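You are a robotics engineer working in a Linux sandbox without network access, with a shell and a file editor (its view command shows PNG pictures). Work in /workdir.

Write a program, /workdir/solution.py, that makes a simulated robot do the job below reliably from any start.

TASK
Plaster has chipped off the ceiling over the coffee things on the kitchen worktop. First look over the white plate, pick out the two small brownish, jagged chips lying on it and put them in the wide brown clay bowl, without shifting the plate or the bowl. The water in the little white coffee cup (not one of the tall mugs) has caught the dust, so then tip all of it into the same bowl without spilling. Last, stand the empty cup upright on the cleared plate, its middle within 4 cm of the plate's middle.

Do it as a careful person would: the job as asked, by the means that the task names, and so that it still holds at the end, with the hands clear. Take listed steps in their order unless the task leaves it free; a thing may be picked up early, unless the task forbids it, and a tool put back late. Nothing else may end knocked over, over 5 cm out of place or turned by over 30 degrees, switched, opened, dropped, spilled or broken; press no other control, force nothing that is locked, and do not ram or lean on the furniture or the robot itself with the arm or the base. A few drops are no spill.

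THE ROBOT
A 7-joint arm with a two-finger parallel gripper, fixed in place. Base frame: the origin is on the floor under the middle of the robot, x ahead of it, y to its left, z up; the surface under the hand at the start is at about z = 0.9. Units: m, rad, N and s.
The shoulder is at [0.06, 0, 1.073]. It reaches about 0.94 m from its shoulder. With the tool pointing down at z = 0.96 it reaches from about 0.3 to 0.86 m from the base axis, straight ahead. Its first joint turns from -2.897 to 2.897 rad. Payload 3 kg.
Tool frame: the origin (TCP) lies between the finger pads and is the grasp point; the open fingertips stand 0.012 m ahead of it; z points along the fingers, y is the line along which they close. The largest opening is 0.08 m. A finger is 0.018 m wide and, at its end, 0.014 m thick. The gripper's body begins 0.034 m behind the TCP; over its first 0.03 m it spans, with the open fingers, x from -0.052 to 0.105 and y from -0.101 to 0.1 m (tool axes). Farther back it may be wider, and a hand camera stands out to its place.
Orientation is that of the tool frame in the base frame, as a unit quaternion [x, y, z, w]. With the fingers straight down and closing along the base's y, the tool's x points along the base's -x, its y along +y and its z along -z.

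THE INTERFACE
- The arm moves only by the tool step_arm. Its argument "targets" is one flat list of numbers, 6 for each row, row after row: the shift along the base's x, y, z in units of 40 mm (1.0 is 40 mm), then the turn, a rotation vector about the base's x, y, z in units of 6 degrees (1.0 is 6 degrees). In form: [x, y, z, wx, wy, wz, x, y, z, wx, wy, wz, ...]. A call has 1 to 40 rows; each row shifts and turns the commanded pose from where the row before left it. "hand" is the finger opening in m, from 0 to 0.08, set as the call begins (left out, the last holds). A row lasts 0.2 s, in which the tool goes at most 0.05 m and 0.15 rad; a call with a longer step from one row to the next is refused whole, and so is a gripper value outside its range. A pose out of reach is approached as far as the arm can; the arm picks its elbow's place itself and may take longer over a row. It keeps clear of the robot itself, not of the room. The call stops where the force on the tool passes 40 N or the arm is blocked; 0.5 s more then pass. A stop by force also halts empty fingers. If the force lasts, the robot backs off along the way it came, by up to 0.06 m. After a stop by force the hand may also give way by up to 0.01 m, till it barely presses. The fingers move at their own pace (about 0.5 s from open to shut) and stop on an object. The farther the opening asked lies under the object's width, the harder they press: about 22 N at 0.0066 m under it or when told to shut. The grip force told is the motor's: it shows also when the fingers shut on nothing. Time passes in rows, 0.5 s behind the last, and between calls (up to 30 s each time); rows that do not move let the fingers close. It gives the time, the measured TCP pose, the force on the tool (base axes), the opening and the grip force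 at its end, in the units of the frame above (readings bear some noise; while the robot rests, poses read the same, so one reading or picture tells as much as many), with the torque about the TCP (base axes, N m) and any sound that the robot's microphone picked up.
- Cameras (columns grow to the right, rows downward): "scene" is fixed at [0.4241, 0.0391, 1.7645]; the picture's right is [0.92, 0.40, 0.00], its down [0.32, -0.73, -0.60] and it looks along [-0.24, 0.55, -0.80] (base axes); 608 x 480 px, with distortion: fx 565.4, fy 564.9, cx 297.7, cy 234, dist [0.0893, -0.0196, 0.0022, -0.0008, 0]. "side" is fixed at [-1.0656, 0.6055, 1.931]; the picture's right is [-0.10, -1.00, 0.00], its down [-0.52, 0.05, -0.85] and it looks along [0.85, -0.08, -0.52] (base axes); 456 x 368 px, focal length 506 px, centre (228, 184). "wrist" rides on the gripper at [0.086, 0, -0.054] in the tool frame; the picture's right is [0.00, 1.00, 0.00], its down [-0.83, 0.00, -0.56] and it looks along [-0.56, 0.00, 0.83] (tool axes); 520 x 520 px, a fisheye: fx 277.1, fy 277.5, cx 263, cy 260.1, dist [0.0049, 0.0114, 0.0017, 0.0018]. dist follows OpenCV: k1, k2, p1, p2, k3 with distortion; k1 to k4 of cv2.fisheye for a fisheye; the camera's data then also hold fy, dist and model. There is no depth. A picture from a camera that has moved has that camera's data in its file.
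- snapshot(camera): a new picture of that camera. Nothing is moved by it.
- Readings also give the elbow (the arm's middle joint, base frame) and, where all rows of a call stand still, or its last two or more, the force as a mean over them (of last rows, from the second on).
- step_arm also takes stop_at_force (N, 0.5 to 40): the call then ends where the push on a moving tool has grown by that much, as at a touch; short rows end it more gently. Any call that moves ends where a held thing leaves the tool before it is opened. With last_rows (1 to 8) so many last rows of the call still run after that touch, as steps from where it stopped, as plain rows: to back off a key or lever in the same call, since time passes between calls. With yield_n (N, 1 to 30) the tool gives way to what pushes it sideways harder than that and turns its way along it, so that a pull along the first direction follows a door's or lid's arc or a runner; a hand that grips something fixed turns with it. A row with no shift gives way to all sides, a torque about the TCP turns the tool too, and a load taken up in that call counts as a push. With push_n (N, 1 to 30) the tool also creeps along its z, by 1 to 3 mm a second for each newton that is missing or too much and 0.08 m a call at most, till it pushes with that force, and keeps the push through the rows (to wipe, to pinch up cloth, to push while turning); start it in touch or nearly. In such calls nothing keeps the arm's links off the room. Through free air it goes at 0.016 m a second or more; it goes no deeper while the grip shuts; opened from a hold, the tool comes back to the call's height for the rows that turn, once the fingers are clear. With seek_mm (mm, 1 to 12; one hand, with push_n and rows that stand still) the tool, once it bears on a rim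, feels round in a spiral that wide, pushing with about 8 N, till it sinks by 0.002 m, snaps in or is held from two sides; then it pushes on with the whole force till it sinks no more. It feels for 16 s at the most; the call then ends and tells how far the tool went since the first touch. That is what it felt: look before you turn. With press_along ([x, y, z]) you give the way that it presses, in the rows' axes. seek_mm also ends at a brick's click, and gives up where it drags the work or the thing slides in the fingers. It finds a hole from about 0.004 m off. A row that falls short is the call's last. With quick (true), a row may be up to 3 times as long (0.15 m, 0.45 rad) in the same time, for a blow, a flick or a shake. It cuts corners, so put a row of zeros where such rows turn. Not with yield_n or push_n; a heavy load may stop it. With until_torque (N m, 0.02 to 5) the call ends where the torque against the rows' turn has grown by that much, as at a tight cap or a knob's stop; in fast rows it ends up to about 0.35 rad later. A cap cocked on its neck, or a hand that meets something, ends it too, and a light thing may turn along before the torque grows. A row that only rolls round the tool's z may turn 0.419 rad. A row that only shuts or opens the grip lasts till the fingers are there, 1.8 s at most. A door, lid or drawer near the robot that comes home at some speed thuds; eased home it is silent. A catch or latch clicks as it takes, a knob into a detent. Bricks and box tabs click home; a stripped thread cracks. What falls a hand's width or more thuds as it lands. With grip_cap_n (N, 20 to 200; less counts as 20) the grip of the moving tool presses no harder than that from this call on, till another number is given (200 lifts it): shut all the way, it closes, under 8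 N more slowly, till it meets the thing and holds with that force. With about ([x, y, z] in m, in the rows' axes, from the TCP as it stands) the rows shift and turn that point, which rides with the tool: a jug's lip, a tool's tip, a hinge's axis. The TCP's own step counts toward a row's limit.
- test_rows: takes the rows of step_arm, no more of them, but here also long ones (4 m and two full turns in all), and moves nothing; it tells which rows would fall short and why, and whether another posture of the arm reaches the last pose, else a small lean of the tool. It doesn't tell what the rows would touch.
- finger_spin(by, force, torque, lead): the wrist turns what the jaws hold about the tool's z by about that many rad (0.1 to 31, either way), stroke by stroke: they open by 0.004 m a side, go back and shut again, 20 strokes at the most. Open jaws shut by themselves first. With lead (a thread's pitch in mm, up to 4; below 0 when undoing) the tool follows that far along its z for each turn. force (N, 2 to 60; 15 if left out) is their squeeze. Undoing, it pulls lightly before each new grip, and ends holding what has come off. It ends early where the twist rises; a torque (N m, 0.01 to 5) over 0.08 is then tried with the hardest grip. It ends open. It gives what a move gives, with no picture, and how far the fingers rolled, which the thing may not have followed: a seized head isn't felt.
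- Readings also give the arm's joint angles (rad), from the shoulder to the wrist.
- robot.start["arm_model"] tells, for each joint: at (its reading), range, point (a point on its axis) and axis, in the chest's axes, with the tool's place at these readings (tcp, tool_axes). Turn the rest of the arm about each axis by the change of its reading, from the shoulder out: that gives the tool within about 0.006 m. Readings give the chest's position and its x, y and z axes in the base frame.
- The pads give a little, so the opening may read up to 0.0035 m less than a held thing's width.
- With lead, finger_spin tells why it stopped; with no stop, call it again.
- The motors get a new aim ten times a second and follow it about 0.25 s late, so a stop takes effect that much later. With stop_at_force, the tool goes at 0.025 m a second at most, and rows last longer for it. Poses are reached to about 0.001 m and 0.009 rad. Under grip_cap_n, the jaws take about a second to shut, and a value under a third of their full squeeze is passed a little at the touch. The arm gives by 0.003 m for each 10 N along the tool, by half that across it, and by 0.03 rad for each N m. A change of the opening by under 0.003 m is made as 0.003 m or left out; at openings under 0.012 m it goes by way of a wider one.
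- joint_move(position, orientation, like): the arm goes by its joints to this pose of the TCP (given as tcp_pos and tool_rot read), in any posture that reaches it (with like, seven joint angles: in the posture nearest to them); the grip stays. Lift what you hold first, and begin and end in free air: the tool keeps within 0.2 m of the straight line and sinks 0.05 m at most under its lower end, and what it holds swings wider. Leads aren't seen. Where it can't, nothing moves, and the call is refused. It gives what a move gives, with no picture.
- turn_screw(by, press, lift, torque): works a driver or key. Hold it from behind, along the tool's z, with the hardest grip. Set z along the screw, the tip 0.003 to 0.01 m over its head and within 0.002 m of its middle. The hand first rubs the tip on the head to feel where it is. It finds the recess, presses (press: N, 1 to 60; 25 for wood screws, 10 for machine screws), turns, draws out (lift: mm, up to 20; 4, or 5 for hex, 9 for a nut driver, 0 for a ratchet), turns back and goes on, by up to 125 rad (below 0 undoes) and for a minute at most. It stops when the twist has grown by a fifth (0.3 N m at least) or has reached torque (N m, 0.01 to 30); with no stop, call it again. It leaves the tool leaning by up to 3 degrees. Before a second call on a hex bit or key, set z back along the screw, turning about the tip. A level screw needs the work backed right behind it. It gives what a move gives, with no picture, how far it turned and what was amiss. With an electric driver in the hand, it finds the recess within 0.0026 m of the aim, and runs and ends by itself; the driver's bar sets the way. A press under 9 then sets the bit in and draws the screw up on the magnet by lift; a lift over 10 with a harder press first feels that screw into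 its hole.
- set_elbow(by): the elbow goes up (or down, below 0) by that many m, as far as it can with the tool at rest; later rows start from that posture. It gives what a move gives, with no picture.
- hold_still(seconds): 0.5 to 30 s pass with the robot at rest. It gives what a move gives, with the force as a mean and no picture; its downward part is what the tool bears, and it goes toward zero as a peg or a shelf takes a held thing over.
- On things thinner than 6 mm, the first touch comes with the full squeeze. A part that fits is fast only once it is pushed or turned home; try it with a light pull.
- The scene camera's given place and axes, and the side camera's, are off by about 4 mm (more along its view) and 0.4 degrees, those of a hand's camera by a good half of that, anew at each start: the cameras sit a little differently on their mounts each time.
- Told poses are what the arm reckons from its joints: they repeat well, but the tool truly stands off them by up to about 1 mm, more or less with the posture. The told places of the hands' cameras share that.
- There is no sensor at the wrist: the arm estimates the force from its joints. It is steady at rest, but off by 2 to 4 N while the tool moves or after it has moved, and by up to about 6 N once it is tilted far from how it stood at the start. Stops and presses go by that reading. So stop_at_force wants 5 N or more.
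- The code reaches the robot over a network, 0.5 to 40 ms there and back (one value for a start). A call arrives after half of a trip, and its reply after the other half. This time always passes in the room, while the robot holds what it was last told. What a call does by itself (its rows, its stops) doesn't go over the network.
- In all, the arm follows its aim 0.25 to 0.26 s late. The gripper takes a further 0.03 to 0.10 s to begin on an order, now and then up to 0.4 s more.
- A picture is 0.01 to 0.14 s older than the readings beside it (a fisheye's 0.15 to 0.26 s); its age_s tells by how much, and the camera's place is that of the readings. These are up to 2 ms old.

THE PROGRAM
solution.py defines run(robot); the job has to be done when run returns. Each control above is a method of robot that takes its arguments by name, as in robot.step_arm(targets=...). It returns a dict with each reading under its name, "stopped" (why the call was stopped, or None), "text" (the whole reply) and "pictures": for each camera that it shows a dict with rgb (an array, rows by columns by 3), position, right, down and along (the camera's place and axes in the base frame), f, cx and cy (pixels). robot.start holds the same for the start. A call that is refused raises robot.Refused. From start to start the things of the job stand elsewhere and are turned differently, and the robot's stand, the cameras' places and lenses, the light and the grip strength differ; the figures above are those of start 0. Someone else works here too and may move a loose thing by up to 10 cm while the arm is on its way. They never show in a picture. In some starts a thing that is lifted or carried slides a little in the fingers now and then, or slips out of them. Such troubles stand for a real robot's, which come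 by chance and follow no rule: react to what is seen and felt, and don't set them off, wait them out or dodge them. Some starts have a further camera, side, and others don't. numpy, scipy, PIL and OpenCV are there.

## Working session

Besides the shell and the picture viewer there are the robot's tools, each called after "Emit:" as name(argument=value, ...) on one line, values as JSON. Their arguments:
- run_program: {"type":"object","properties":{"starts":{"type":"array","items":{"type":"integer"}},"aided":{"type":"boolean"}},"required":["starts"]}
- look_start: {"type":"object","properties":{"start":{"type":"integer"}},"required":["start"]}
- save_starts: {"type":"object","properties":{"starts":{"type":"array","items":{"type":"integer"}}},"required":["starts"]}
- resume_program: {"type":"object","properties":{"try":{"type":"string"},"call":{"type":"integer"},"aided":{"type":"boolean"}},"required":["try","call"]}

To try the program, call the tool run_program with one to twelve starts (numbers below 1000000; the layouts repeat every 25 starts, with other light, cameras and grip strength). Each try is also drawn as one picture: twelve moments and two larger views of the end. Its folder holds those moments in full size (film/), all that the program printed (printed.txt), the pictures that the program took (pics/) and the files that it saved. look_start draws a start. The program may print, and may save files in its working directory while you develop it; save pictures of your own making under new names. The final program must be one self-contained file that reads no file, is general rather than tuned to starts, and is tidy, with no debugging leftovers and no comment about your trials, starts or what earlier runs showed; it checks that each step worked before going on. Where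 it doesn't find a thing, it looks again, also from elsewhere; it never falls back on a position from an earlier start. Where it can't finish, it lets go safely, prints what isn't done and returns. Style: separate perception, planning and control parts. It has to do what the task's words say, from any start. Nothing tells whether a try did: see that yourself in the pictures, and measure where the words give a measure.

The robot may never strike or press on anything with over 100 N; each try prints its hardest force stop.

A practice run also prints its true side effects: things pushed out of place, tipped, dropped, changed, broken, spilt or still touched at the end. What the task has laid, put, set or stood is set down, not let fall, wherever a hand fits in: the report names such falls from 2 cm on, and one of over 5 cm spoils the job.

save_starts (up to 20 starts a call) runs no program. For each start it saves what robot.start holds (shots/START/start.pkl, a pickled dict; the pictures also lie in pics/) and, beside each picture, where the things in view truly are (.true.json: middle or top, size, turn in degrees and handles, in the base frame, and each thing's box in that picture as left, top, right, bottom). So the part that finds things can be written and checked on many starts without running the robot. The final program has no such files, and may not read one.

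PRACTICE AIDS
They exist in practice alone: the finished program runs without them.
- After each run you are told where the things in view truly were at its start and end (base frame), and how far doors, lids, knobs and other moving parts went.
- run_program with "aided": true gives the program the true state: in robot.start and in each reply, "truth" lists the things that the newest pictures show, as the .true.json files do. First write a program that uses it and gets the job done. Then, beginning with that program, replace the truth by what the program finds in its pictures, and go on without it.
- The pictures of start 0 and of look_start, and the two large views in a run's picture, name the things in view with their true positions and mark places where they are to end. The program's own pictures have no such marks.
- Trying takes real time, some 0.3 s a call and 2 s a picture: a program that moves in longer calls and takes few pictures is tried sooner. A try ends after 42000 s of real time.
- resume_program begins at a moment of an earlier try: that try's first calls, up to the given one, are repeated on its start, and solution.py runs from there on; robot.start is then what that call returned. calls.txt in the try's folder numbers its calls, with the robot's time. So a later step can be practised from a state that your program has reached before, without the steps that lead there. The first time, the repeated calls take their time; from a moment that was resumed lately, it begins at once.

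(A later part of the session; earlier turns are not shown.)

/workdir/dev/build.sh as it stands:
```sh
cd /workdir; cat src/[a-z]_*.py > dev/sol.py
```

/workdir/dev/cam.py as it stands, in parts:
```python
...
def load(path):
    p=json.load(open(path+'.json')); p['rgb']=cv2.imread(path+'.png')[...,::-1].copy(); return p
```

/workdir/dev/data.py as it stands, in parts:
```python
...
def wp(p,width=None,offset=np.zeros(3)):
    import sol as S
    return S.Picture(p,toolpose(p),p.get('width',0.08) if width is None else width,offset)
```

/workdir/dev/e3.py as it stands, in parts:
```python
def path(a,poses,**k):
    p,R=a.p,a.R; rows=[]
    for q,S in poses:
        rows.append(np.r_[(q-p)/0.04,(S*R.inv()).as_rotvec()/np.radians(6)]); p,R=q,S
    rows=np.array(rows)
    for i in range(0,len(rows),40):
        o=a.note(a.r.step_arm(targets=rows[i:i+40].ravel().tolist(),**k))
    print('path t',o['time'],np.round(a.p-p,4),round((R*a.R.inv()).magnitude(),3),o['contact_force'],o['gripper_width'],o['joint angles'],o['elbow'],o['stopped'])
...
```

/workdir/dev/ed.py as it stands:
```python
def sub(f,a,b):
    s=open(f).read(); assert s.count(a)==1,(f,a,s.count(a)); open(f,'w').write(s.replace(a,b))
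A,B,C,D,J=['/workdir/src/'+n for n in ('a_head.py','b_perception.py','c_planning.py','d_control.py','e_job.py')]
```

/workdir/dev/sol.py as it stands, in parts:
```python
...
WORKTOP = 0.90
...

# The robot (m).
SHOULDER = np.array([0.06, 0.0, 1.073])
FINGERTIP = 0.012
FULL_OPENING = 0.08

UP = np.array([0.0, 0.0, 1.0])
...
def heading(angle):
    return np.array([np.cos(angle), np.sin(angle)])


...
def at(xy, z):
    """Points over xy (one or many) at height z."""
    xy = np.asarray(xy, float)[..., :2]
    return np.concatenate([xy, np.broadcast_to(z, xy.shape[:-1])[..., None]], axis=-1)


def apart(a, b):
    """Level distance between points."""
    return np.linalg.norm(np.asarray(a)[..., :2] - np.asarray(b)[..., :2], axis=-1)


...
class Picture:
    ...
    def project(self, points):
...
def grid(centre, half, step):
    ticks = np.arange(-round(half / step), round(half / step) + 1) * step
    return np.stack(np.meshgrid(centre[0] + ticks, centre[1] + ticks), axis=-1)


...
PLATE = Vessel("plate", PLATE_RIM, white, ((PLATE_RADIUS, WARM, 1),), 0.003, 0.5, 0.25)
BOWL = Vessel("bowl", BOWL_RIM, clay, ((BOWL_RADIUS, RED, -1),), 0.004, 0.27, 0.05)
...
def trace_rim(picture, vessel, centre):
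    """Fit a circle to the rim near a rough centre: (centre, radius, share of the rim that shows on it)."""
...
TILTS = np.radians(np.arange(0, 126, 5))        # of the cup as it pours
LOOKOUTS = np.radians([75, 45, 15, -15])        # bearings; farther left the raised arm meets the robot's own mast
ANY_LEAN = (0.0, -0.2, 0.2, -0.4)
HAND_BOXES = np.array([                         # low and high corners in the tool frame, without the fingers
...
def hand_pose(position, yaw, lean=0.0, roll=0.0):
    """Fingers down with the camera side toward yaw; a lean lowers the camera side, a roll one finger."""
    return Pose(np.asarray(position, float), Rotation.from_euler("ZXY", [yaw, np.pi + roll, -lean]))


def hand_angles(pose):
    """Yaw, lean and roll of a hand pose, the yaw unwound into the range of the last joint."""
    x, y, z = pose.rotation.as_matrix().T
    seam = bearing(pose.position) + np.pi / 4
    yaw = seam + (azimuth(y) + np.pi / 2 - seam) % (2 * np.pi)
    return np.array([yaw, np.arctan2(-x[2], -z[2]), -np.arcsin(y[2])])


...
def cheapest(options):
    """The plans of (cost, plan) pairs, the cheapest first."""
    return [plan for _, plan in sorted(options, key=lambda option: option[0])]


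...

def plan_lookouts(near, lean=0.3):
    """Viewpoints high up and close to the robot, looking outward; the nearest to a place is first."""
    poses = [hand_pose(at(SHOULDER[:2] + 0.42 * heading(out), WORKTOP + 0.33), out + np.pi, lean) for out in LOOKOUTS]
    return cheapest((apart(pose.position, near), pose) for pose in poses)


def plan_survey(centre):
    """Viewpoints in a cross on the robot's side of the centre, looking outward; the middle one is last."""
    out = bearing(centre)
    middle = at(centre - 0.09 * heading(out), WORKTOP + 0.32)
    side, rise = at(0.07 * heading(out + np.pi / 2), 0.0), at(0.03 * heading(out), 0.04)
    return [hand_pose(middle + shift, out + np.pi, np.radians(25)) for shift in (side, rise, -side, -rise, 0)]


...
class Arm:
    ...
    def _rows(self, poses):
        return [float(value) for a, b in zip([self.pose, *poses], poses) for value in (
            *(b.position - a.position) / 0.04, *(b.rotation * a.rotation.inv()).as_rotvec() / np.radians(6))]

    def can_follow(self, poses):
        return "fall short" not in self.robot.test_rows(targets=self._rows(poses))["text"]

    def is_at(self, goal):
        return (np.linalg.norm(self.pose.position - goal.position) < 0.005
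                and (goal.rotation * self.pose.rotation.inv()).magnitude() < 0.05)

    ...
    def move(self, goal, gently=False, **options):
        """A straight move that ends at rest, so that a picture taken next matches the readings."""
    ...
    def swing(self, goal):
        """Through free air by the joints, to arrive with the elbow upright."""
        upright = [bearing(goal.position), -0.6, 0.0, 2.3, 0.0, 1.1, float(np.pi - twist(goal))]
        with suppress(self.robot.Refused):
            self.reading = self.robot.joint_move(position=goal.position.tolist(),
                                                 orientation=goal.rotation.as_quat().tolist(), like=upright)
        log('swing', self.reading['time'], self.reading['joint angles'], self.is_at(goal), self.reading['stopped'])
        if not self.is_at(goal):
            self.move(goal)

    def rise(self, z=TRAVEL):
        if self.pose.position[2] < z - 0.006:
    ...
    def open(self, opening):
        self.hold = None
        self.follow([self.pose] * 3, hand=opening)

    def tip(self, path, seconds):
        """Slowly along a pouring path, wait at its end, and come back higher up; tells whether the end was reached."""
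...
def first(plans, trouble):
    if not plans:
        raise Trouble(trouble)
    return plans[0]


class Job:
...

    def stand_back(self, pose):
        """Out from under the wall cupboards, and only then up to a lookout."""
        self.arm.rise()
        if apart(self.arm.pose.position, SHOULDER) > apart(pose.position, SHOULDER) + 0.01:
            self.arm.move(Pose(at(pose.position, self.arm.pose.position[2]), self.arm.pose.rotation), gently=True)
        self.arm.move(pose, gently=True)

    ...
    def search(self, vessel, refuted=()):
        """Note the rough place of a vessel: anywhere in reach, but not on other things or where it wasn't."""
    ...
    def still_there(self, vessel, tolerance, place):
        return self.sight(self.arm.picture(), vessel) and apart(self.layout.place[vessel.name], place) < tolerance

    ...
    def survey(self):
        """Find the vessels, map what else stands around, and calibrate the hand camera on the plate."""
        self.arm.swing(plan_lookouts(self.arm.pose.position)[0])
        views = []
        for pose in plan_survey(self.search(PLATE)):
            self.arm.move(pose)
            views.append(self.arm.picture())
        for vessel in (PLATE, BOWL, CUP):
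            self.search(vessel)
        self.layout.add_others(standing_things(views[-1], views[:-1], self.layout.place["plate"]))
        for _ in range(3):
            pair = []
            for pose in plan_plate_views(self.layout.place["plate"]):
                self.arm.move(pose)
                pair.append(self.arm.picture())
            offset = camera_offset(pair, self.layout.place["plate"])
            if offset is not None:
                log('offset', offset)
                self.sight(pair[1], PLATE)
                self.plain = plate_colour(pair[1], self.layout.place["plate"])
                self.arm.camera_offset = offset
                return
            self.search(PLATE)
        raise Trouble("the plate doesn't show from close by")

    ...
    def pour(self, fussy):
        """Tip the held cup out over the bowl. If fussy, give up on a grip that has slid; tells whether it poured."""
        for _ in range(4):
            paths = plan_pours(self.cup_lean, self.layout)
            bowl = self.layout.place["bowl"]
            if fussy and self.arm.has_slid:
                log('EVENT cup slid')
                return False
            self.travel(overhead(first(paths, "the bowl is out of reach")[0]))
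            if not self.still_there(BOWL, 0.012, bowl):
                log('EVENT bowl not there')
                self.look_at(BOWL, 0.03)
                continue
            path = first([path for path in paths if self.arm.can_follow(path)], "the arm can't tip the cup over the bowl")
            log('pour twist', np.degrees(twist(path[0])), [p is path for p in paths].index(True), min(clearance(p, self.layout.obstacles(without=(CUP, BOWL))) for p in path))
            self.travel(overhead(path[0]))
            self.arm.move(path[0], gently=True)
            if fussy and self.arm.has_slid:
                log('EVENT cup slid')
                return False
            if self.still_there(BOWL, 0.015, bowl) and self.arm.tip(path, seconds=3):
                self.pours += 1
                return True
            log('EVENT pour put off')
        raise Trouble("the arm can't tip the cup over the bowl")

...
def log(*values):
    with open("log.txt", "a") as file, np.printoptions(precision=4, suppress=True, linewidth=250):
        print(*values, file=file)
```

```bash
cd /workdir; cat dev/sol.py - > solution.py <<'EOF'

def run(robot):
    job = Job(robot); arm = job.arm
    def polar(b, r, z, lean=0.0):
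        b = np.radians(b); return hand_pose(at(SHOULDER[:2] + r * heading(b), z), b + np.pi, lean)
    def test(poses):
        t = robot.test_rows(targets=arm._rows(poses))['text']
        return 'ok' if 'fall short' not in t else t.split('(row ')[1][:1] + ('B' if 'body' in t else 'r')
    for b in (172, 185):
      for z in (1.12, 1.18, 1.24):
        print(b, z, end=': ')
        for lean in (-0.3, 0, 0.3):
            for r in (0.12, 0.16, 0.2):
                print(test([polar(125, 0.48, 1.12), polar(150, 0.5, 1.12), polar(b, 0.45, 1.12), polar(b, r, z, lean), polar(142, r, z, lean), polar(110, r, z, lean), polar(75, r, z, lean), polar(75, 0.42, 1.23, 0.3)]), end=' ')
            print(end='| ')
        print()
EOF
```

```text
(no output)
```

Emit:
run_program(starts=[31,62], aided=true)

```text
start 31: the program ran to its end; ended at 1 s after 54 calls; force stops 0; side effects: none; picture: runs/054_start31/film.png
truly, at the start (base frame, m): plaster flake middle [0.129, 0.561, 0.91], turned 0.0 degrees; clay bowl middle [0.438, 0.618, 0.931], turned -99.0 degrees; plaster flake middle [0.19, 0.6, 0.91], turned 1.0 degrees; coffee cup middle [-0.013, 0.516, 0.926], turned 125.0 degrees; side plate middle [0.16, 0.58, 0.908], turned 0.0 degrees; cleaning cloth middle [-0.19, 0.629, 0.905], its own corners [[-0.234, 0.575, 0.903], [-0.229, 0.573, 0.905], [-0.227, 0.574, 0.906], [-0.232, 0.577, 0.909]], 27% lying open
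truly, at the end (base frame, m): plaster flake middle [0.129, 0.561, 0.91], turned 0.0 degrees; clay bowl middle [0.438, 0.618, 0.931], turned -99.0 degrees; plaster flake middle [0.19, 0.6, 0.91], turned 1.0 degrees; coffee cup middle [-0.013, 0.516, 0.926], turned 125.0 degrees; side plate middle [0.16, 0.58, 0.908], turned 0.0 degrees; cleaning cloth middle [-0.19, 0.629, 0.905], its own corners [[-0.234, 0.575, 0.903], [-0.229, 0.573, 0.905], [-0.227, 0.574, 0.906], [-0.232, 0.577, 0.909]], 27% lying open
172 1.12: 4B 5B 5B | ok ok 5B | 4r 4r ok | 
172 1.18: ok 5B 5B | ok ok 5B | 4r ok ok | 
172 1.24: ok 5B 5B | ok ok 6B | ok ok ok | 
185 1.12: 4B 5B 5B | ok ok ok | 4r 4r ok | 
185 1.18: ok 5B 5B | ok ok ok | 4r ok ok | 
185 1.24: ok 5B 5B | ok ok 6B | ok ok ok |

start 62: the program ran to its end; ended at 1 s after 54 calls; force stops 0; side effects: none; picture: runs/054_start62/film.png
truly, at the start (base frame, m): plaster flake middle [0.179, 0.511, 0.91], turned 0.0 degrees; clay bowl middle [0.458, 0.619, 0.931], turned -104.0 degrees; plaster flake middle [0.24, 0.55, 0.91], turned 1.0 degrees; coffee cup middle [0.025, 0.545, 0.926], turned -49.0 degrees; side plate middle [0.21, 0.53, 0.908], turned 0.0 degrees; cleaning cloth middle [-0.14, 0.579, 0.905], its own corners [[-0.184, 0.525, 0.903], [-0.179, 0.523, 0.905], [-0.177, 0.524, 0.906], [-0.182, 0.527, 0.909]], 27% lying open
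truly, at the end (base frame, m): plaster flake middle [0.179, 0.511, 0.91], turned 0.0 degrees; clay bowl middle [0.458, 0.619, 0.931], turned -104.0 degrees; plaster flake middle [0.24, 0.55, 0.91], turned 1.0 degrees; coffee cup middle [0.025, 0.545, 0.926], turned -49.0 degrees; side plate middle [0.21, 0.53, 0.908], turned 0.0 degrees; cleaning cloth middle [-0.14, 0.579, 0.905], its own corners [[-0.184, 0.525, 0.903], [-0.179, 0.523, 0.905], [-0.177, 0.524, 0.906], [-0.182, 0.527, 0.909]], 27% lying open
172 1.12: 4B 5B 5B | ok ok ok | 4r 4r ok | 
172 1.18: ok 5B 5B | ok ok ok | 4r ok ok | 
172 1.24: 5B 5B 5B | ok 6B 5B | ok ok ok | 
185 1.12: 4B 5B 5B | ok ok ok | 4r 4r ok | 
185 1.18: ok 5B 5B | ok ok ok | 4r ok ok | 
185 1.24: 5B 5B 5B | ok 6B 5B | ok ok ok |
```

```bash
cd /workdir/dev; python3 - <<'EOF'
from ed import *
sub(C,'''def plan_lookouts(near, lean=0.3):
    """Viewpoints high up and close to the robot, looking outward; the nearest to a place is first."""
    poses = [hand_pose(at(SHOULDER[:2] + 0.42 * heading(out), WORKTOP + 0.33), out + np.pi, lean) for out in LOOKOUTS]
    return cheapest((apart(pose.position, near), pose) for pose in poses)
''','''def facing_out(degrees, radius, z, lean=0.0):
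    """The hand at that bearing and distance from the shoulder, with its camera on the inner side."""
    out = np.radians(degrees)
    return hand_pose(at(SHOULDER[:2] + radius * heading(out), z), out + np.pi, lean)


def plan_lookouts(near, lean=0.3):
    """Viewpoints high up, close to the robot and clear of its mast; the nearest to a place is first."""
    poses = [facing_out(degrees, 0.42, WORKTOP + 0.33, lean) for degrees in (75, 45, 15, -15)]
    return cheapest((apart(pose.position, near), pose) for pose in poses)


def plan_round_mast():
    """Waypoints that free a forearm caught behind the robot's mast: out round it, and back inside it."""
    outside = [facing_out(MAST_BEARING + turn, radius, UNDER_MAST_HEAD) for turn, radius in ((-17, 0.48), (8, 0.5), (33, 0.45))]
    return outside + [facing_out(MAST_BEARING + turn, 0.15, UNDER_MAST_HEAD) for turn in (33, 0, -33, -66)]
''')
sub(C,'''LOOKOUTS = np.radians([75, 45, 15, -15])        # bearings; farther left the raised arm meets the robot's own mast
''','')
sub(A,'''# The robot (m).
SHOULDER = np.array([0.06, 0.0, 1.073])
''','''# The robot (m).
SHOULDER = np.array([0.06, 0.0, 1.073])
MAST_BEARING = 142          # degrees from the shoulder to the camera mast on the robot's stand
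UNDER_MAST_HEAD = 1.13      # tool height at which the wrist passes under the mast's head
''')
sub(D,'''        """Through free air by the joints, to arrive with the elbow upright."""
''','''        """Through free air by the joints, to arrive with the elbow upright; tells whether there was a way."""
''')
sub(D,'''        if not self.is_at(goal):
            self.move(goal)

''','''        return self.is_at(goal)

''')
sub(J,'''        self.arm.swing(plan_lookouts(self.arm.pose.position)[0])
''','''        self.get_ready()
''')
sub(J,'''    def stand_back(self, pose):
''','''    def get_ready(self):
        """From whatever posture the arm is in to a lookout."""
        lookout = plan_lookouts(self.arm.pose.position)[0]
        if not self.arm.swing(lookout) and self.arm.can_follow(plan_round_mast()):
            log('EVENT round the mast')
            for pose in plan_round_mast():
                self.arm.move(pose, gently=True)
            self.arm.move(lookout, gently=True)
            self.arm.swing(lookout)

    def stand_back(self, pose):
''')
EOF
cd /workdir; sh dev/build.sh; cat dev/sol.py - > solution.py <<'EOF'

def run(robot):
    job = Job(robot); arm = job.arm
    job.get_ready()
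    print(arm.reading['time'], arm.reading['joint angles'], end='; ')
    plate = job.search(PLATE); print(plate, end='; ')
    for k, pose in enumerate(plan_survey(plate)[:1]):
        arm.move(pose); print(np.round(arm.reading['joint angles'][:3], 2), end='; ')
    print()
EOF
```

```text
(no output)
```

Emit:
run_program(starts=[31,62,41,56,95,55,90], aided=true)

```text
start 31: the program ran to its end; ended at 35 s after 13 calls; force stops 0; side effects: none; picture: runs/055_start31/film.png
truly, at the start (base frame, m): plaster flake middle [0.129, 0.561, 0.91], turned 0.0 degrees; clay bowl middle [0.438, 0.618, 0.931], turned -99.0 degrees; plaster flake middle [0.19, 0.6, 0.91], turned 1.0 degrees; coffee cup middle [-0.013, 0.516, 0.926], turned 125.0 degrees; side plate middle [0.16, 0.58, 0.908], turned 0.0 degrees; cleaning cloth middle [-0.19, 0.629, 0.905], its own corners [[-0.234, 0.575, 0.903], [-0.229, 0.573, 0.905], [-0.227, 0.574, 0.906], [-0.232, 0.577, 0.909]], 27% lying open
truly, at the end (base frame, m): plaster flake middle [0.129, 0.561, 0.91], turned 0.0 degrees; clay bowl middle [0.438, 0.618, 0.931], turned -99.0 degrees; plaster flake middle [0.19, 0.6, 0.91], turned 1.0 degrees; coffee cup middle [-0.013, 0.516, 0.926], turned 125.0 degrees; side plate middle [0.16, 0.58, 0.908], turned 0.0 degrees; cleaning cloth middle [-0.19, 0.629, 0.905], its own corners [[-0.234, 0.575, 0.903], [-0.229, 0.573, 0.905], [-0.227, 0.574, 0.906], [-0.232, 0.577, 0.909]], 27% lying open
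truly, parts that move: spin speed dial turns from 0 (shut) to 120 (open) degrees: 60 at the start, 60 to 60 on the way, 60 at the end; programme dial turns from 0 (shut) to 300 (open) degrees: 0 at the start, 0 to 0 on the way, 0 at the end; soap drawer slides from 0 (shut) to 160 (open) mm: 0 at the start, 0 to 0 on the way, 0 at the end
33.3 [1.271, -0.621, 0.03, 2.344, 0.023, 1.121, -0.016]; [0.159 0.588]; [ 1.32 -0.41  0.21];

start 62: the program ran to its end; ended at 35 s after 13 calls; force stops 0; side effects: none; picture: runs/055_start62/film.png
truly, at the start (base frame, m): plaster flake middle [0.179, 0.511, 0.91], turned 0.0 degrees; clay bowl middle [0.458, 0.619, 0.931], turned -104.0 degrees; plaster flake middle [0.24, 0.55, 0.91], turned 1.0 degrees; coffee cup middle [0.025, 0.545, 0.926], turned -49.0 degrees; side plate middle [0.21, 0.53, 0.908], turned 0.0 degrees; cleaning cloth middle [-0.14, 0.579, 0.905], its own corners [[-0.184, 0.525, 0.903], [-0.179, 0.523, 0.905], [-0.177, 0.524, 0.906], [-0.182, 0.527, 0.909]], 27% lying open
truly, at the end (base frame, m): plaster flake middle [0.179, 0.511, 0.91], turned 0.0 degrees; clay bowl middle [0.458, 0.619, 0.931], turned -104.0 degrees; plaster flake middle [0.24, 0.55, 0.91], turned 1.0 degrees; coffee cup middle [0.025, 0.545, 0.926], turned -49.0 degrees; side plate middle [0.21, 0.53, 0.908], turned 0.0 degrees; cleaning cloth middle [-0.14, 0.579, 0.905], its own corners [[-0.184, 0.525, 0.903], [-0.179, 0.523, 0.905], [-0.177, 0.524, 0.906], [-0.182, 0.527, 0.909]], 27% lying open
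truly, parts that move: washer power button slides from 0 (shut) to 4 (open) mm: -0 at the start, -0 to -0 on the way, -0 at the end; washer start button slides from 0 (shut) to 4 (open) mm: -0 at the start, -0 to -0 on the way, -0 at the end; half load button slides from 0 (shut) to 4 (open) mm: -0 at the start, -0 to -0 on the way, -0 at the end; spin speed dial turns from 0 (shut) to 120 (open) degrees: 60 at the start, 60 to 60 on the way, 60 at the end; soap drawer slides from 0 (shut) to 160 (open) mm: 0 at the start, 0 to 0 on the way, 0 at the end; programme dial turns from 0 (shut) to 300 (open) degrees: 0 at the start, 0 to 0 on the way, 0 at the end
33.3 [1.271, -0.621, 0.03, 2.34, 0.024, 1.124, -0.019]; [0.201 0.531]; [ 1.29 -0.56  0.16];

start 41: the program ran to its end; ended at 5 s after 3 calls; force stops 0; side effects: none; picture: runs/055_start41/film.png
truly, at the start (base frame, m): plaster flake middle [0.179, 0.561, 0.91], turned 0.0 degrees; clay bowl middle [0.454, 0.657, 0.931], turned 167.0 degrees; plaster flake middle [0.24, 0.6, 0.91], turned 1.0 degrees; coffee cup middle [0.048, 0.573, 0.926], turned 17.0 degrees; side plate middle [0.21, 0.58, 0.908], turned 0.0 degrees; cleaning cloth middle [-0.14, 0.629, 0.905], its own corners [[-0.184, 0.575, 0.903], [-0.179, 0.573, 0.905], [-0.177, 0.574, 0.906], [-0.182, 0.577, 0.909]], 27% lying open; water bottle middle [-0.34, 0.89, 1.059], turned 10.0 degrees
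truly, at the end (base frame, m): plaster flake middle [0.179, 0.561, 0.91], turned 0.0 degrees; clay bowl middle [0.454, 0.657, 0.931], turned 167.0 degrees; plaster flake middle [0.24, 0.6, 0.91], turned 1.0 degrees; coffee cup middle [0.048, 0.573, 0.926], turned 17.0 degrees; side plate middle [0.21, 0.58, 0.908], turned 0.0 degrees; cleaning cloth middle [-0.14, 0.629, 0.905], its own corners [[-0.184, 0.575, 0.903], [-0.179, 0.573, 0.905], [-0.177, 0.574, 0.906], [-0.182, 0.577, 0.909]], 27% lying open
3.5 [1.274, -0.623, 0.024, 2.344, 0.021, 1.121, -0.017]; [0.213 0.576]; [ 1.27 -0.41  0.17];

start 56: the program ran to its end; ended at 6 s after 3 calls; force stops 0; side effects: none; picture: runs/055_start56/film.png
truly, at the start (base frame, m): plaster flake middle [0.129, 0.561, 0.91], turned 0.0 degrees; clay bowl middle [0.438, 0.618, 0.931], turned -99.0 degrees; plaster flake middle [0.19, 0.6, 0.91], turned 1.0 degrees; coffee cup middle [-0.013, 0.516, 0.926], turned 125.0 degrees; side plate middle [0.16, 0.58, 0.908], turned 0.0 degrees; cleaning cloth middle [-0.19, 0.629, 0.905], its own corners [[-0.234, 0.575, 0.903], [-0.229, 0.573, 0.905], [-0.227, 0.574, 0.906], [-0.232, 0.577, 0.909]], 27% lying open
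truly, at the end (base frame, m): plaster flake middle [0.129, 0.561, 0.91], turned 0.0 degrees; clay bowl middle [0.438, 0.618, 0.931], turned -99.0 degrees; plaster flake middle [0.19, 0.6, 0.91], turned 1.0 degrees; coffee cup middle [-0.013, 0.516, 0.926], turned 125.0 degrees; side plate middle [0.16, 0.58, 0.908], turned 0.0 degrees; cleaning cloth middle [-0.19, 0.629, 0.905], its own corners [[-0.234, 0.575, 0.903], [-0.229, 0.573, 0.905], [-0.227, 0.574, 0.906], [-0.232, 0.577, 0.909]], 27% lying open
3.4 [1.276, -0.623, 0.026, 2.344, 0.019, 1.122, -0.014]; [0.159 0.591]; [ 1.32 -0.4   0.2 ];

start 95: the program ran to its end; ended at 5 s after 3 calls; force stops 0; side effects: none; picture: runs/055_start95/film.png
truly, at the start (base frame, m): plaster flake middle [0.179, 0.461, 0.91], turned 0.0 degrees; clay bowl middle [0.487, 0.517, 0.931], turned 68.0 degrees; plaster flake middle [0.24, 0.5, 0.91], turned 1.0 degrees; coffee cup middle [0.049, 0.454, 0.926], turned -164.0 degrees; side plate middle [0.21, 0.48, 0.908], turned 0.0 degrees; cleaning cloth middle [-0.14, 0.529, 0.905], its own corners [[-0.184, 0.475, 0.903], [-0.179, 0.473, 0.905], [-0.177, 0.474, 0.906], [-0.182, 0.477, 0.909]], 27% lying open
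truly, at the end (base frame, m): plaster flake middle [0.179, 0.461, 0.91], turned 0.0 degrees; clay bowl middle [0.487, 0.517, 0.931], turned 68.0 degrees; plaster flake middle [0.24, 0.5, 0.91], turned 1.0 degrees; coffee cup middle [0.049, 0.454, 0.926], turned -164.0 degrees; side plate middle [0.21, 0.48, 0.908], turned 0.0 degrees; cleaning cloth middle [-0.14, 0.529, 0.905], its own corners [[-0.184, 0.475, 0.903], [-0.179, 0.473, 0.905], [-0.177, 0.474, 0.906], [-0.182, 0.477, 0.909]], 27% lying open
3.1 [1.279, -0.623, 0.021, 2.344, 0.023, 1.119, -0.019]; [0.207 0.471]; [ 1.29 -0.74  0.14];

start 55: the program ran to its end; ended at 5 s after 3 calls; force stops 0; side effects: none; picture: runs/055_start55/film.png
truly, at the start (base frame, m): plaster flake middle [0.229, 0.511, 0.91], turned 0.0 degrees; clay bowl middle [0.554, 0.584, 0.931], turned -11.0 degrees; plaster flake middle [0.29, 0.55, 0.91], turned 1.0 degrees; coffee cup middle [0.181, 0.69, 0.926], turned 34.0 degrees; side plate middle [0.26, 0.53, 0.908], turned 0.0 degrees; cleaning cloth middle [-0.09, 0.579, 0.905], its own corners [[-0.134, 0.525, 0.903], [-0.129, 0.523, 0.905], [-0.127, 0.524, 0.906], [-0.132, 0.527, 0.909]], 27% lying open
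truly, at the end (base frame, m): plaster flake middle [0.229, 0.511, 0.91], turned 0.0 degrees; clay bowl middle [0.554, 0.584, 0.931], turned -11.0 degrees; plaster flake middle [0.29, 0.55, 0.91], turned 1.0 degrees; coffee cup middle [0.181, 0.69, 0.926], turned 34.0 degrees; side plate middle [0.26, 0.53, 0.908], turned 0.0 degrees; cleaning cloth middle [-0.09, 0.579, 0.905], its own corners [[-0.134, 0.525, 0.903], [-0.129, 0.523, 0.905], [-0.127, 0.524, 0.906], [-0.132, 0.527, 0.909]], 27% lying open
3.1 [1.29, -0.623, 0.014, 2.344, 0.014, 1.119, -0.01]; [0.261 0.528]; [ 1.25 -0.5   0.11];

start 90: the program ran to its end; ended at 5 s after 3 calls; force stops 0; side effects: none; picture: runs/055_start90/film.png
truly, at the start (base frame, m): plaster flake middle [0.453, 0.27, 0.91], turned -45.0 degrees; clay bowl middle [0.704, 0.106, 0.931], turned -46.0 degrees; plaster flake middle [0.523, 0.254, 0.91], turned -44.0 degrees; coffee cup middle [0.324, 0.36, 0.926], turned 151.0 degrees; side plate middle [0.488, 0.262, 0.908], turned -45.0 degrees
truly, at the end (base frame, m): plaster flake middle [0.453, 0.27, 0.91], turned -45.0 degrees; clay bowl middle [0.704, 0.106, 0.931], turned -46.0 degrees; plaster flake middle [0.523, 0.254, 0.91], turned -44.0 degrees; coffee cup middle [0.324, 0.36, 0.926], turned 151.0 degrees; side plate middle [0.488, 0.262, 0.908], turned -45.0 degrees; cleaning cloth middle [0.274, 0.544, 0.905], its own corners [[0.206, 0.537, 0.903], [0.208, 0.532, 0.905], [0.21, 0.531, 0.906], [0.208, 0.537, 0.909]], 27% lying open
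truly, parts that move: oven timer dial turns from 0 (shut) to 270 (open) degrees: -0 at the start, -0 to -0 on the way, -0 at the end
1.3 [-0.25, -0.621, -0.009, 2.344, -0.007, 1.122, 0.003]; [0.489 0.261]; [ 0.26 -0.76  0.38];
```

```bash
cd /workdir; for d in runs/044_start5*; do echo $d $(grep -A8 "pour twist" $d/log.txt | grep -E "measure bowl|put off" | cut -c1-60 | tr '\n' ';'); done; grep -h "measure bowl" runs/044_start5*/log.txt | awk '{print $3, $NF}' | sort -n | head -30 | tr '\n' ';'; echo; grep -n -B12 -A8 "put off" runs/044_start519/log.txt | cut -c1-170; grep -c snapshot runs/044_start519/calls.txt; ls runs/044_start519/pics | grep png | tr '\n' ' '
```

```text
runs/044_start500 measure bowl 0.06 [0.482 0.5323] 0.0981 0.5;
runs/044_start514 measure bowl 0.06 [0.4689 0.4739] 0.0972 0.44;
runs/044_start515 measure bowl 0.06 [0.7042 0.1043] 0.0987 0.48;
runs/044_start517 measure bowl 0.06 [0.4049 0.5618] 0.0982 0.46;
runs/044_start518 measure bowl 0.05 [0.4926 0.5136] 0.099 0.46;
runs/044_start519 EVENT pour put off;measure bowl 0.21 [0.5269 0.4534] 0.0976 0.61;measure bowl 0.05 [0.5275 0.4532] 0.0979 0.44;
runs/044_start520 measure bowl 0.08 [0.4837 0.5194] 0.0962 0.42;
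runs/044_start521 measure bowl 0.06 [0.4658 0.4855] 0.0975 0.46;
runs/044_start522
runs/044_start523 measure bowl 0.05 [0.6574 0.0211] 0.0984 0.47;
0.05 0.44;0.05 0.46;0.05 0.47;0.06 0.44;0.06 0.46;0.06 0.46;0.06 0.48;0.06 0.5;0.08 0.42;0.16 0.56;0.2 0.59;0.2 0.59;0.2 0.6;0.2 0.61;0.21 0.61;0.22 0.59;0.22 0.61;0.22 0.61;0.23 0.6;0.23 0.61;0.24 0.73;0.24 0.78;0.28 0.78;0.3 0.72;0.3 0.78;0.31 0.88;0.31 0.93;0.33 0.9;0.34 0.58;0.34 0.9;
94-  rows 5 [0.0624, 0.375, 1.0303] err [-0.3  0.3  0.3] F [0.3, -1.4, -1.9] w 0.0799 0.1 q [2.372, -0.529, -0.798, 2.527, -0.279, 1.201, -2.461] el [0.1801, -0.034, 1.37
95-  rows 4 [0.0625, 0.3739, 0.9801] err [-0.2 -0.8  0.1] F [0.3, -0.7, 0.5] w 0.0799 0.1 q [2.389, -0.435, -0.857, 2.597, -0.264, 1.049, -2.503] el [0.1639, -0.0121, 1.3
96-measure cup 0.56 [0.0631 0.3752] 0.031 0.89
97-  rows 18 [0.0627, 0.3754, 0.9301] err [0.  0.7 0.1] F [0.0, 0.2, -0.2] w 0.0799 0.1 q [2.464, -0.302, -0.958, 2.644, -0.208, 0.883, -2.569] el [0.1401, 0.022, 1.3891]
98-  rows 6 [0.0627, 0.3754, 0.9301] err [0. 0. 0.] F [-0.1, 0.1, -0.1] w 0.0561 33.0 q [2.464, -0.302, -0.958, 2.644, -0.208, 0.881, -2.569] el [0.1401, 0.022, 1.3891] 
99-  rows 9 [0.0629, 0.3751, 1.0301] err [ 0.2 -0.3  0.1] F [-1.4, -1.3, -4.2] w 0.0561 33.3 q [2.372, -0.525, -0.798, 2.525, -0.276, 1.204, -2.464] el [0.1791, -0.0331, 
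100-  rows 38 [0.282, 0.4288, 1.0297] err [-0.8  0.4 -0.3] F [-2.7, -2.0, -1.6] w 0.056 33.0 q [1.709, -0.271, -0.639, 2.48, -0.063, 0.71, -0.559] el [0.1121, -0.0139, 1.
101-  rows 35 [0.4845, 0.4766, 1.0298] err [ 0.4 -0.6 -0.2] F [-3.3, -2.5, -2.0] w 0.056 32.8 q [1.497, 0.384, -0.682, 1.772, 0.035, 1.063, 1.546] el [0.1251, 0.1732, 1.3
102-measure bowl 0.2 [0.5273 0.4533] 0.0974 0.61
103-pour twist 90.97353958147032 0 0.011374271429535971
104-  rows 3 [0.4841, 0.4773, 1.0297] err [ 0.   0.1 -0.3] F [-0.8, -2.2, -1.4] w 0.056 33.3 q [1.499, 0.389, -0.682, 1.765, 0.03, 1.07, 1.55] el [0.1248, 0.1749, 1.341] 
105-  rows 6 [0.4843, 0.4772, 0.9793] err [ 0.2 -0.   0.3] F [-0.2, -0.6, -0.5] w 0.056 33.0 q [1.471, 0.445, -0.649, 1.822, 0.066, 0.96, 1.543] el [0.1289, 0.189, 1.33] 
106:EVENT pour put off
107-  rows 6 [0.4837, 0.4772, 1.03] err [-0.6  0.   0. ] F [-0.5, -0.4, -5.4] w 0.056 32.6 q [1.482, 0.38, -0.661, 1.77, 0.024, 1.065, 1.553] el [0.1261, 0.1721, 1.342] 
108-  rows 3 [0.4863, 0.4757, 1.0295] err [ 0.2 -0.1 -0.5] F [-1.5, 0.1, -3.6] w 0.056 32.5 q [1.477, 0.382, -0.661, 1.768, 0.026, 1.065, 1.548] el [0.127, 0.173, 1.3419]
109-measure bowl 0.21 [0.5269 0.4534] 0.0976 0.61
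110-pour twist 90.97499645344708 0 0.011374271429535971
111-  rows 3 [0.4863, 0.4759, 1.0305] err [0.2 0.1 0.5] F [-0.2, -1.5, -3.1] w 0.056 32.6 q [1.482, 0.379, -0.665, 1.772, 0.021, 1.058, 1.562] el [0.1269, 0.1719, 1.343] 
112-  rows 6 [0.4863, 0.4758, 0.9792] err [0.2 0.  0.2] F [-1.7, -1.0, -0.1] w 0.056 32.9 q [1.487, 0.454, -0.67, 1.819, 0.077, 0.962, 1.536] el [0.1281, 0.1919, 1.3289] 
113-measure bowl 0.05 [0.5275 0.4532] 0.0979 0.44
114-  rows 75 [0.4845, 0.477, 0.9794] err [ 0.  -0.1 -0.4] F [-1.4, -2.5, 0.2] w 0.0559 32.9 q [0.852, 0.548, -0.304, 1.669, 1.054, 1.485, 0.862] el [0.2312, 0.1581, 1.30
35
000_scene.png 000_side.png 000_wrist.png 001_scene.png 003_wrist.png 006_wrist.png 008_wrist.png 010_wrist.png 012_wrist.png 013_scene.png 014_scene.png 015_scene.png 018_wrist.png 021_wrist.png 027_wrist.png 030_wrist.png 033_wrist.png 040_wrist.png 046_wrist.png 049_wrist.png 052_wrist.png 059_wrist.png 069_wrist.png 072_wrist.png 074_wrist.png 080_wrist.png 097_wrist.png 100_wrist.png 108_wrist.png 136_wrist.png 139_wrist.png 166_wrist.png 172_wrist.png 173_scene.png 179_wrist.png 182_wrist.png 188_wrist.png 190_wrist.png 
```

```bash
cd /workdir; cat dev/data.py; cat runs/044_start519/pics/139_wrist.json; echo; cat dev/bowls.py
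```

```text
import json, glob, os, numpy as np
from cam import *
RUNS=sorted(glob.glob('/workdir/runs/007_start*'))
def run(d):
    log=json.load(open(d+'/log.json')); fs=sorted(f[:-5] for f in glob.glob(d+'/pics/*.json') if not os.path.basename(f).startswith('000') and 'true' not in f)
    assert len(fs)==len(log)
    out={}
    for f,l in zip(fs,log):
        p=load(f); p['truth']=l['truth']; p['width']=l['width']; out[l['tag']]=p
    for f in glob.glob(d+'/pics/000_*.png'): out['start_'+os.path.basename(f)[4:-4]]=load(f[:-4])
    return out
def cupbody(c):
    h=np.radians(c['yaw']); return np.array(c['centre'][:2])-0.011*np.array([np.cos(h),np.sin(h)])
def toolpose(p):
    """tool pose reconstructed from a wrist picture's camera data"""
    from scipy.spatial.transform import Rotation as Rot
    import sol as S
    a=np.radians(34.25); C=np.array([[0,1,0],[-np.cos(a),0,-np.sin(a)],[-np.sin(a),0,np.cos(a)]])
    R=Rot.from_matrix(axes(p).T@C)
    return S.Pose(np.array(p['position'])-R.apply([0.0855,0,-0.0553]),R)
def wp(p,width=None,offset=np.zeros(3)):
    import sol as S
    return S.Picture(p,toolpose(p),p.get('width',0.08) if width is None else width,offset)
{"position": [0.4136, 0.5382, 1.0662], "right": [0.6531, 0.7573, 0.0001], "down": [0.5247, -0.4527, 0.721], "along": [0.546, -0.4708, -0.693], "f": 277.1, "cx": 263.0, "cy": 260.1, "fy": 277.5, "dist": [0.0049, 0.0114, 0.0017, 0.0018], "model": "fisheye", "age_s": 0.176}
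import sys,glob,cv2,numpy as np
ds=[d for a in sys.argv[1:] for d in sorted(glob.glob('../runs/%s*'%a))]
ims=[]
for d in ds:
    f=sorted(glob.glob(d+'/pics/*wrist.png'))[-1]; im=cv2.resize(cv2.imread(f)[0:400,60:460],(400,400)); cv2.putText(im,d.split('/')[-1],(5,390),0,.6,(255,255,255),1); ims.append(im)
while len(ims)%3: ims.append(np.zeros_like(ims[0]))
cv2.imwrite('../v/a.png',np.vstack([np.hstack(ims[i:i+3]) for i in range(0,len(ims),3)]))
```

```bash
cd /workdir/dev; cat > t14.py <<'EOF'
import sys,glob,re,numpy as np
sys.path.insert(0,'.')
import sol as S
from data import *
S.log=lambda *a:None
rng=np.random.default_rng(0); res={}
def ok(r,v): return r[2]>0.35 and abs(r[1]/v.edges[0][0]-1)<0.08
for d in sorted(glob.glob('../runs/044_start5*')):
    L=open(d+'/log.txt').read()
    m=re.search(r'offset \[(.*?)\]',L)
    if not m: continue
    off=np.array(m.group(1).split(),float)
    pl={n:np.array([np.array(x.split(),float) for x in re.findall(r'measure %s \S+ \[(.*?)\]'%n,L)]) for n in ('plate','bowl','cup')}
    place={'plate':np.median(pl['plate'],0),'bowl':np.median(pl['bowl'],0),'cup':pl['cup'][0]}
    rows=[l for l in L.splitlines() if l.startswith('  rows')]
    P=np.array([np.array(re.search(r'\[(.*?)\]',l).group(1).split(','),float) for l in rows]); W=[float(re.search(r' w (\S+)',l).group(1)) for l in rows]
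    calls=[l.split() for l in open(d+'/calls.txt')]
    for f in sorted(glob.glob(d+'/pics/*wrist.png'))[1:]:
        n=int(f.split('/')[-1][:3]); k=sum(c[-1]=='step_arm' for c in calls[:n])-1
        p=load(f[:-4]); w=W[k]; pic=wp(p,w,off); t=pic.tool.position
        for v in (S.PLATE,S.BOWL,S.CUP):
            held=0.05<w<0.07
            if v is S.BOWL: use=S.apart(t,place['bowl'])<0.06 and (held or w<0.02)
            elif v is S.PLATE: use=S.apart(t,place['plate'])<0.01 and held and t[2]<1.0
            else: use=S.apart(t,place['cup'])<0.004 and t[2]<1.0
            if not use: continue
            key=(v.name,'cup' if held else '-',round(t[2],1) if False else ('low' if t[2]<0.995 else 'high'))
            r=res.setdefault(key,{})
            for dist in (0,0.002,0.004,0.007,0.01,0.015,0.025,0.05,0.08):
                for a in rng.uniform(0,6.28,6):
                    c=place[v.name]+dist*S.heading(a); o=S.trace_rim(pic,v,c)
                    r.setdefault(dist,[]).append((ok(o,v),S.apart(o[0],place[v.name]),o[2]))
for key,r in res.items():
    print(key,len(r[0])//6)
    print('   ',' '.join(f"{1000*k:.0f}mm:{np.mean([x[0] for x in v]):.2f}(err{1000*max([x[1] for x in v if x[0]],default=0):.0f})" for k,v in r.items()),'share0',min(x[2] for x in r[0]))
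EOF
python3 t14.py
```

```text
('bowl', '-', 'high') 10
    0mm:1.00(err1) 2mm:1.00(err1) 4mm:1.00(err1) 7mm:1.00(err1) 10mm:1.00(err1) 15mm:1.00(err13) 25mm:0.47(err17) 50mm:0.00(err0) 80mm:0.00(err0) share0 0.7333333333333333
('bowl', 'cup', 'high') 22
    0mm:1.00(err3) 2mm:1.00(err3) 4mm:1.00(err3) 7mm:1.00(err3) 10mm:1.00(err3) 15mm:0.97(err13) 25mm:0.27(err16) 50mm:0.00(err0) 80mm:0.00(err0) share0 0.5888888888888889
('cup', 'cup', 'low') 7
    0mm:1.00(err4) 2mm:1.00(err4) 4mm:0.95(err5) 7mm:0.90(err9) 10mm:0.31(err12) 15mm:0.07(err17) 25mm:0.07(err25) 50mm:0.07(err52) 80mm:0.05(err83) share0 0.6111111111111112
('cup', '-', 'low') 3
    0mm:1.00(err2) 2mm:1.00(err2) 4mm:1.00(err3) 7mm:0.78(err4) 10mm:0.22(err12) 15mm:0.11(err15) 25mm:0.00(err0) 50mm:0.06(err51) 80mm:0.17(err80) share0 0.7111111111111111
('bowl', 'cup', 'low') 1
    0mm:1.00(err2) 2mm:1.00(err2) 4mm:1.00(err3) 7mm:1.00(err3) 10mm:1.00(err4) 15mm:0.00(err0) 25mm:0.00(err0) 50mm:0.00(err0) 80mm:0.00(err0) share0 0.4444444444444444
```

```bash
cd /workdir/dev; python3 - <<'EOF'
from ed import *
sub(J,'''            if self.still_there(BOWL, 0.015, bowl) and self.arm.tip(path, seconds=3):''','''            if self.arm.tip(path, seconds=3):''')
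EOF
python3 - <<'EOF'
import sys,glob,cv2,numpy as np
ds=[d for d in sorted(glob.glob('../runs/044*')) if '522' not in d]
ims=[]
for d in ds:
    f=sorted(glob.glob(d+'/pics/*wrist.png'))[-1]; im=cv2.resize(cv2.imread(f)[0:400,60:460],(330,330)); cv2.putText(im,d.split('/')[-1],(5,320),0,.6,(255,255,255),1); ims.append(im)
cv2.imwrite('../v/a.png',np.vstack([np.hstack(ims[i:i+3]) for i in range(0,len(ims),3)]))
EOF
grep -v "^  rows" ../runs/044_start515/log.txt | cut -c1-150 | head -60
```

```text
search plate 0.8535544 [0.486 0.258]
search plate 0.854191 [0.486 0.258]
search bowl 0.47115785 [0.704 0.1  ]
search cup 0.60769576 [0.3285 0.3525]
measure plate 0.85 [0.4893 0.262 ] 0.0952 1.0
measure plate 0.83 [0.4872 0.2624] 0.0952 1.0
offset [-0.0008  0.0008  0.0003]
measure plate 0.83 [0.4872 0.2624] 0.0952 1.0
quick False 4.300000000000001
measure bowl 0.52 [0.7036 0.107 ] 0.0983 0.92
measure plate 0.85 [0.4884 0.2619] 0.0953 1.0
in bowl 0 on plate [array([0.5257, 0.2513]), array([0.453 , 0.2669])]
chip [0.5257 0.2513] twist 125.0086839328176 angles [153.3491   0.      -0.    ] open 0.02193175530831211 z 0.92 gap 0.03399999999999982
touch -0.1
release [0.7036 0.107  0.931 ] [154.4363   0.      -0.    ]
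measure bowl 0.42 [0.703  0.1061] 0.098 0.78
measure bowl 0.5 [0.7029 0.1067] 0.0985 0.81
measure plate 0.84 [0.4888 0.2632] 0.0953 1.0
in bowl 1 on plate [array([0.4532, 0.2674])]
chip [0.4532 0.2674] twist 120.03381261117399 angles [154.2206  -0.0452   0.027 ] open 0.024147235279520347 z 0.920038355974679 gap 0.0121092932035294
touch -0.0
release [0.7029 0.0887 0.931 ] [152.8539  -0.      -0.    ]
measure bowl 0.43 [0.7024 0.1065] 0.0981 0.69
measure bowl 0.49 [0.703  0.1065] 0.0982 0.81
measure plate 0.86 [0.4889 0.2635] 0.0952 1.0
in bowl 1 on plate []
EVENT stray [0.554  0.1206] []
EVENT stray [0.3526 0.4353] []
EVENT stray [ 0.5497 -0.0072] []
measure cup 0.7 [0.3319 0.3551] 0.0308 0.97
tint -0.156
water True off plate 0.18177274040868363
spoke 0.07 0.06
handle 150.0 grasp [167.5592  12.      -0.    ] twist 115.00000000000003 gap 0.027295176493487578
measure cup 0.5 [0.3317 0.3556] 0.0312 0.87
measure bowl 0.22 [0.7039 0.1037] 0.0985 0.61
pour twist 90.97960808879526 0 0.011325638302013625
measure bowl 0.06 [0.7042 0.1043] 0.0987 0.48
tipped 
measure plate 0.65 [0.4889 0.2638] 0.0951 0.79
measure plate 0.67 [0.4889 0.2635] 0.0956 0.81
set down -0.2
measure cup 0.64 [0.4893 0.2656] 0.0305 1.0
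tint -0.007
water False off plate 0.0021450575614162222
measure bowl 0.4 [0.7029 0.107 ] 0.0983 0.89
bowl 
```

View /workdir/v/a.png

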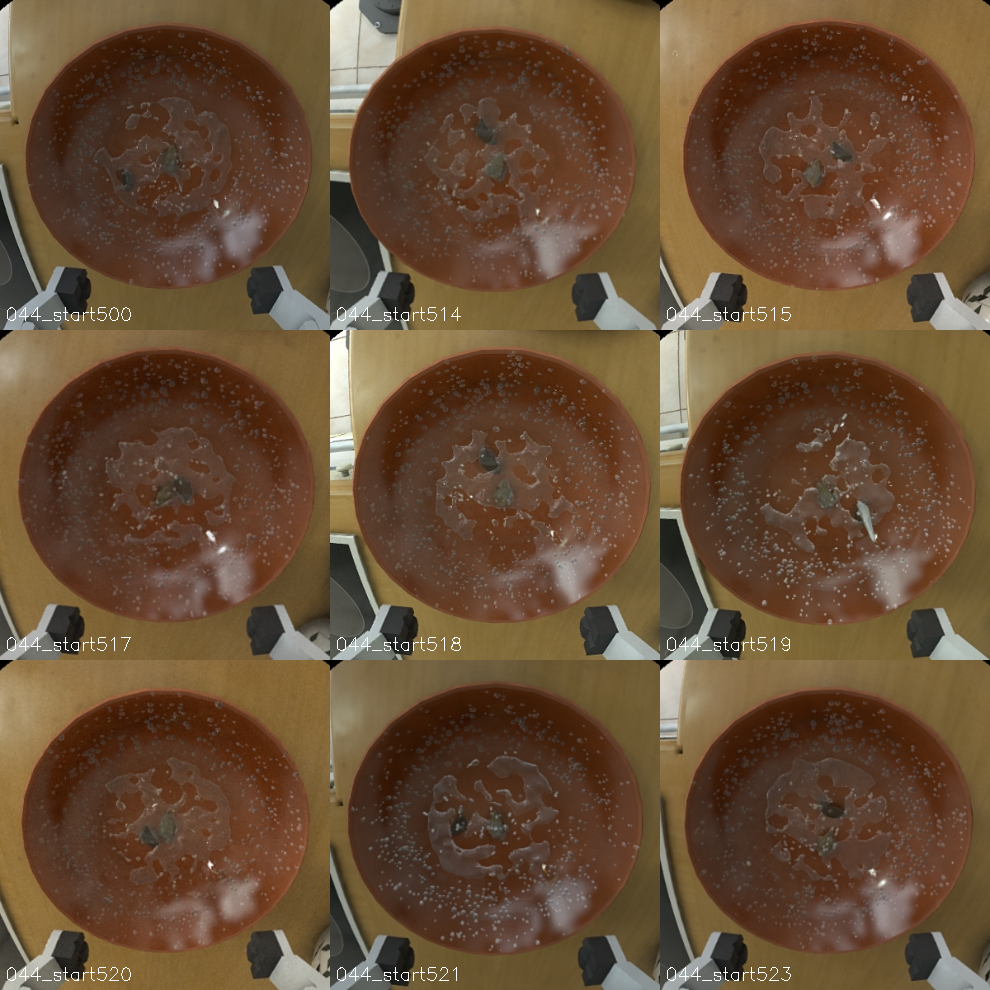

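```bash
cd /workdir/dev; cat > t15.py <<'EOF'
import sys,glob,re,numpy as np,cv2
sys.path.insert(0,'.')
import sol as S
from data import *
S.log=lambda *a:None
def pics(d):
    L=open(d+'/log.txt').read(); off=np.array(re.search(r'offset \[(.*?)\]',L).group(1).split(),float)
    pl={n:np.array([np.array(x.split(),float) for x in re.findall(r'measure %s \S+ \[(.*?)\]'%n,L)]) for n in ('plate','bowl','cup')}
    place={'plate':np.median(pl['plate'],0),'bowl':np.median(pl['bowl'],0),'cup':pl['cup'][0]}
    return place,[(f,wp(load(f[:-4]),0.08,off)) for f in sorted(glob.glob(d+'/pics/*wrist.png'))[1:]]
def orth(pic,c,half,z,n=320):
    uv=pic.project(S.at(S.grid(c,half,half*2/(n-1))[::-1][:n,:n],z)).astype(np.float32)
    return cv2.resize(cv2.remap(np.ascontiguousarray(pic.data['rgb'][...,::-1]),uv,None,cv2.INTER_CUBIC),(n,n))
if __name__=='__main__':
    ims=[]
    place,P=pics('../runs/044_start515')
    b=[(f,p) for f,p in P if abs(S.apart(p.tool.position,place['bowl'])-0.015)<0.005 and abs(p.tool.position[2]-1.03)<.003]
    print([f[-13:] for f,p in b]); ims.append(orth(b[2][1],place['bowl'],0.06,0.91))
    for s in (515,517):
        place,P=pics('../runs/044_start%d'%s)
        c=[(f,p) for f,p in P if S.apart(p.tool.position,place['cup'])<0.06]
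        print([(f[-13:],np.degrees(S.hand_angles(p.tool)).round()) for f,p in c])
        ims+= [orth(p,place['cup'],0.08,0.944) for f,p in c[-2:]]
    ims.append(ims[0]*0)
    cv2.imwrite('../v/a.png',np.vstack([np.hstack(ims[i:i+3]) for i in (0,3)]))
EOF
python3 t15.py; grep -E "spoke|handle" ../runs/044_start5*/log.txt | cut -c9-110
```

```text
['046_wrist.png', '065_wrist.png', '163_wrist.png']
[('102_wrist.png', array([288.,  -0.,   0.])), ('105_wrist.png', array([167.,  12.,  -0.]))]
[('071_wrist.png', array([376.,  -0.,  -0.])), ('075_wrist.png', array([202.,  12.,   0.]))]
044_start500/log.txt:spoke 0.32 0.04
044_start500/log.txt:handle 84.0 grasp [399.0127  12.      -0.    ] twist 325.0 gap 0.0272951764934875
044_start514/log.txt:spoke 0.34 0.04
044_start514/log.txt:handle 350.0 grasp [343.5652  12.      -0.    ] twist 250.00000000000003 gap 0.02
044_start515/log.txt:spoke 0.07 0.06
044_start515/log.txt:handle 150.0 grasp [167.5592  12.      -0.    ] twist 115.00000000000003 gap 0.02
044_start517/log.txt:spoke 0.06 0.02
044_start517/log.txt:handle 152.0 grasp [201.5392  12.      -0.    ] twist 105.00000000000001 gap 0.02
044_start518/log.txt:spoke 0.31 0.05
044_start518/log.txt:handle 106.0 grasp [423.2137  12.      -0.    ] twist 335.0 gap 0.027295176493487
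044_start518/log.txt:spoke 0.37 0.04
044_start518/log.txt:handle 100.0 grasp [423.2332  12.      -0.    ] twist 335.0 gap 0.027295176493487
044_start518/log.txt:spoke 0.37 0.04
044_start518/log.txt:handle 100.0 grasp [423.6135  12.      -0.    ] twist 335.0 gap 0.027295176493487
044_start519/log.txt:spoke 0.29 0.07
044_start519/log.txt:handle 74.0 grasp [424.3206  12.      -0.    ] twist 335.0 gap 0.0272951764934875
044_start519/log.txt:spoke 0.38 0.17
044_start519/log.txt:handle 68.0 grasp [424.5893  12.      -0.    ] twist 335.0 gap 0.0272951764934875
044_start520/log.txt:spoke 0.28 0.02
044_start520/log.txt:handle 196.0 grasp [205.2334  12.      -0.    ] twist 115.00000000000003 gap 0.02
044_start521/log.txt:spoke 0.34 0.05
044_start521/log.txt:handle 352.0 grasp [347.5651  12.      -0.    ] twist 255.00000000000003 gap 0.02
044_start521/log.txt:spoke 0.38 0.06
044_start521/log.txt:handle 346.0 grasp [338.7044  12.      -0.    ] twist 244.99999999999997 gap 0.02
044_start521/log.txt:spoke 0.37 0.09
044_start521/log.txt:handle 340.0 grasp [338.3409  12.      -0.    ] twist 245.00000000000003 gap 0.02
044_start521/log.txt:spoke 0.37 0.07
044_start521/log.txt:handle 336.0 grasp [334.0633  12.      -0.    ] twist 239.99999999999997 gap 0.02
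044_start523/log.txt:spoke 0.29 0.06
044_start523/log.txt:handle 158.0 grasp [167.384  12.     -0.   ] twist 115.0 gap 0.027295176493487578
```

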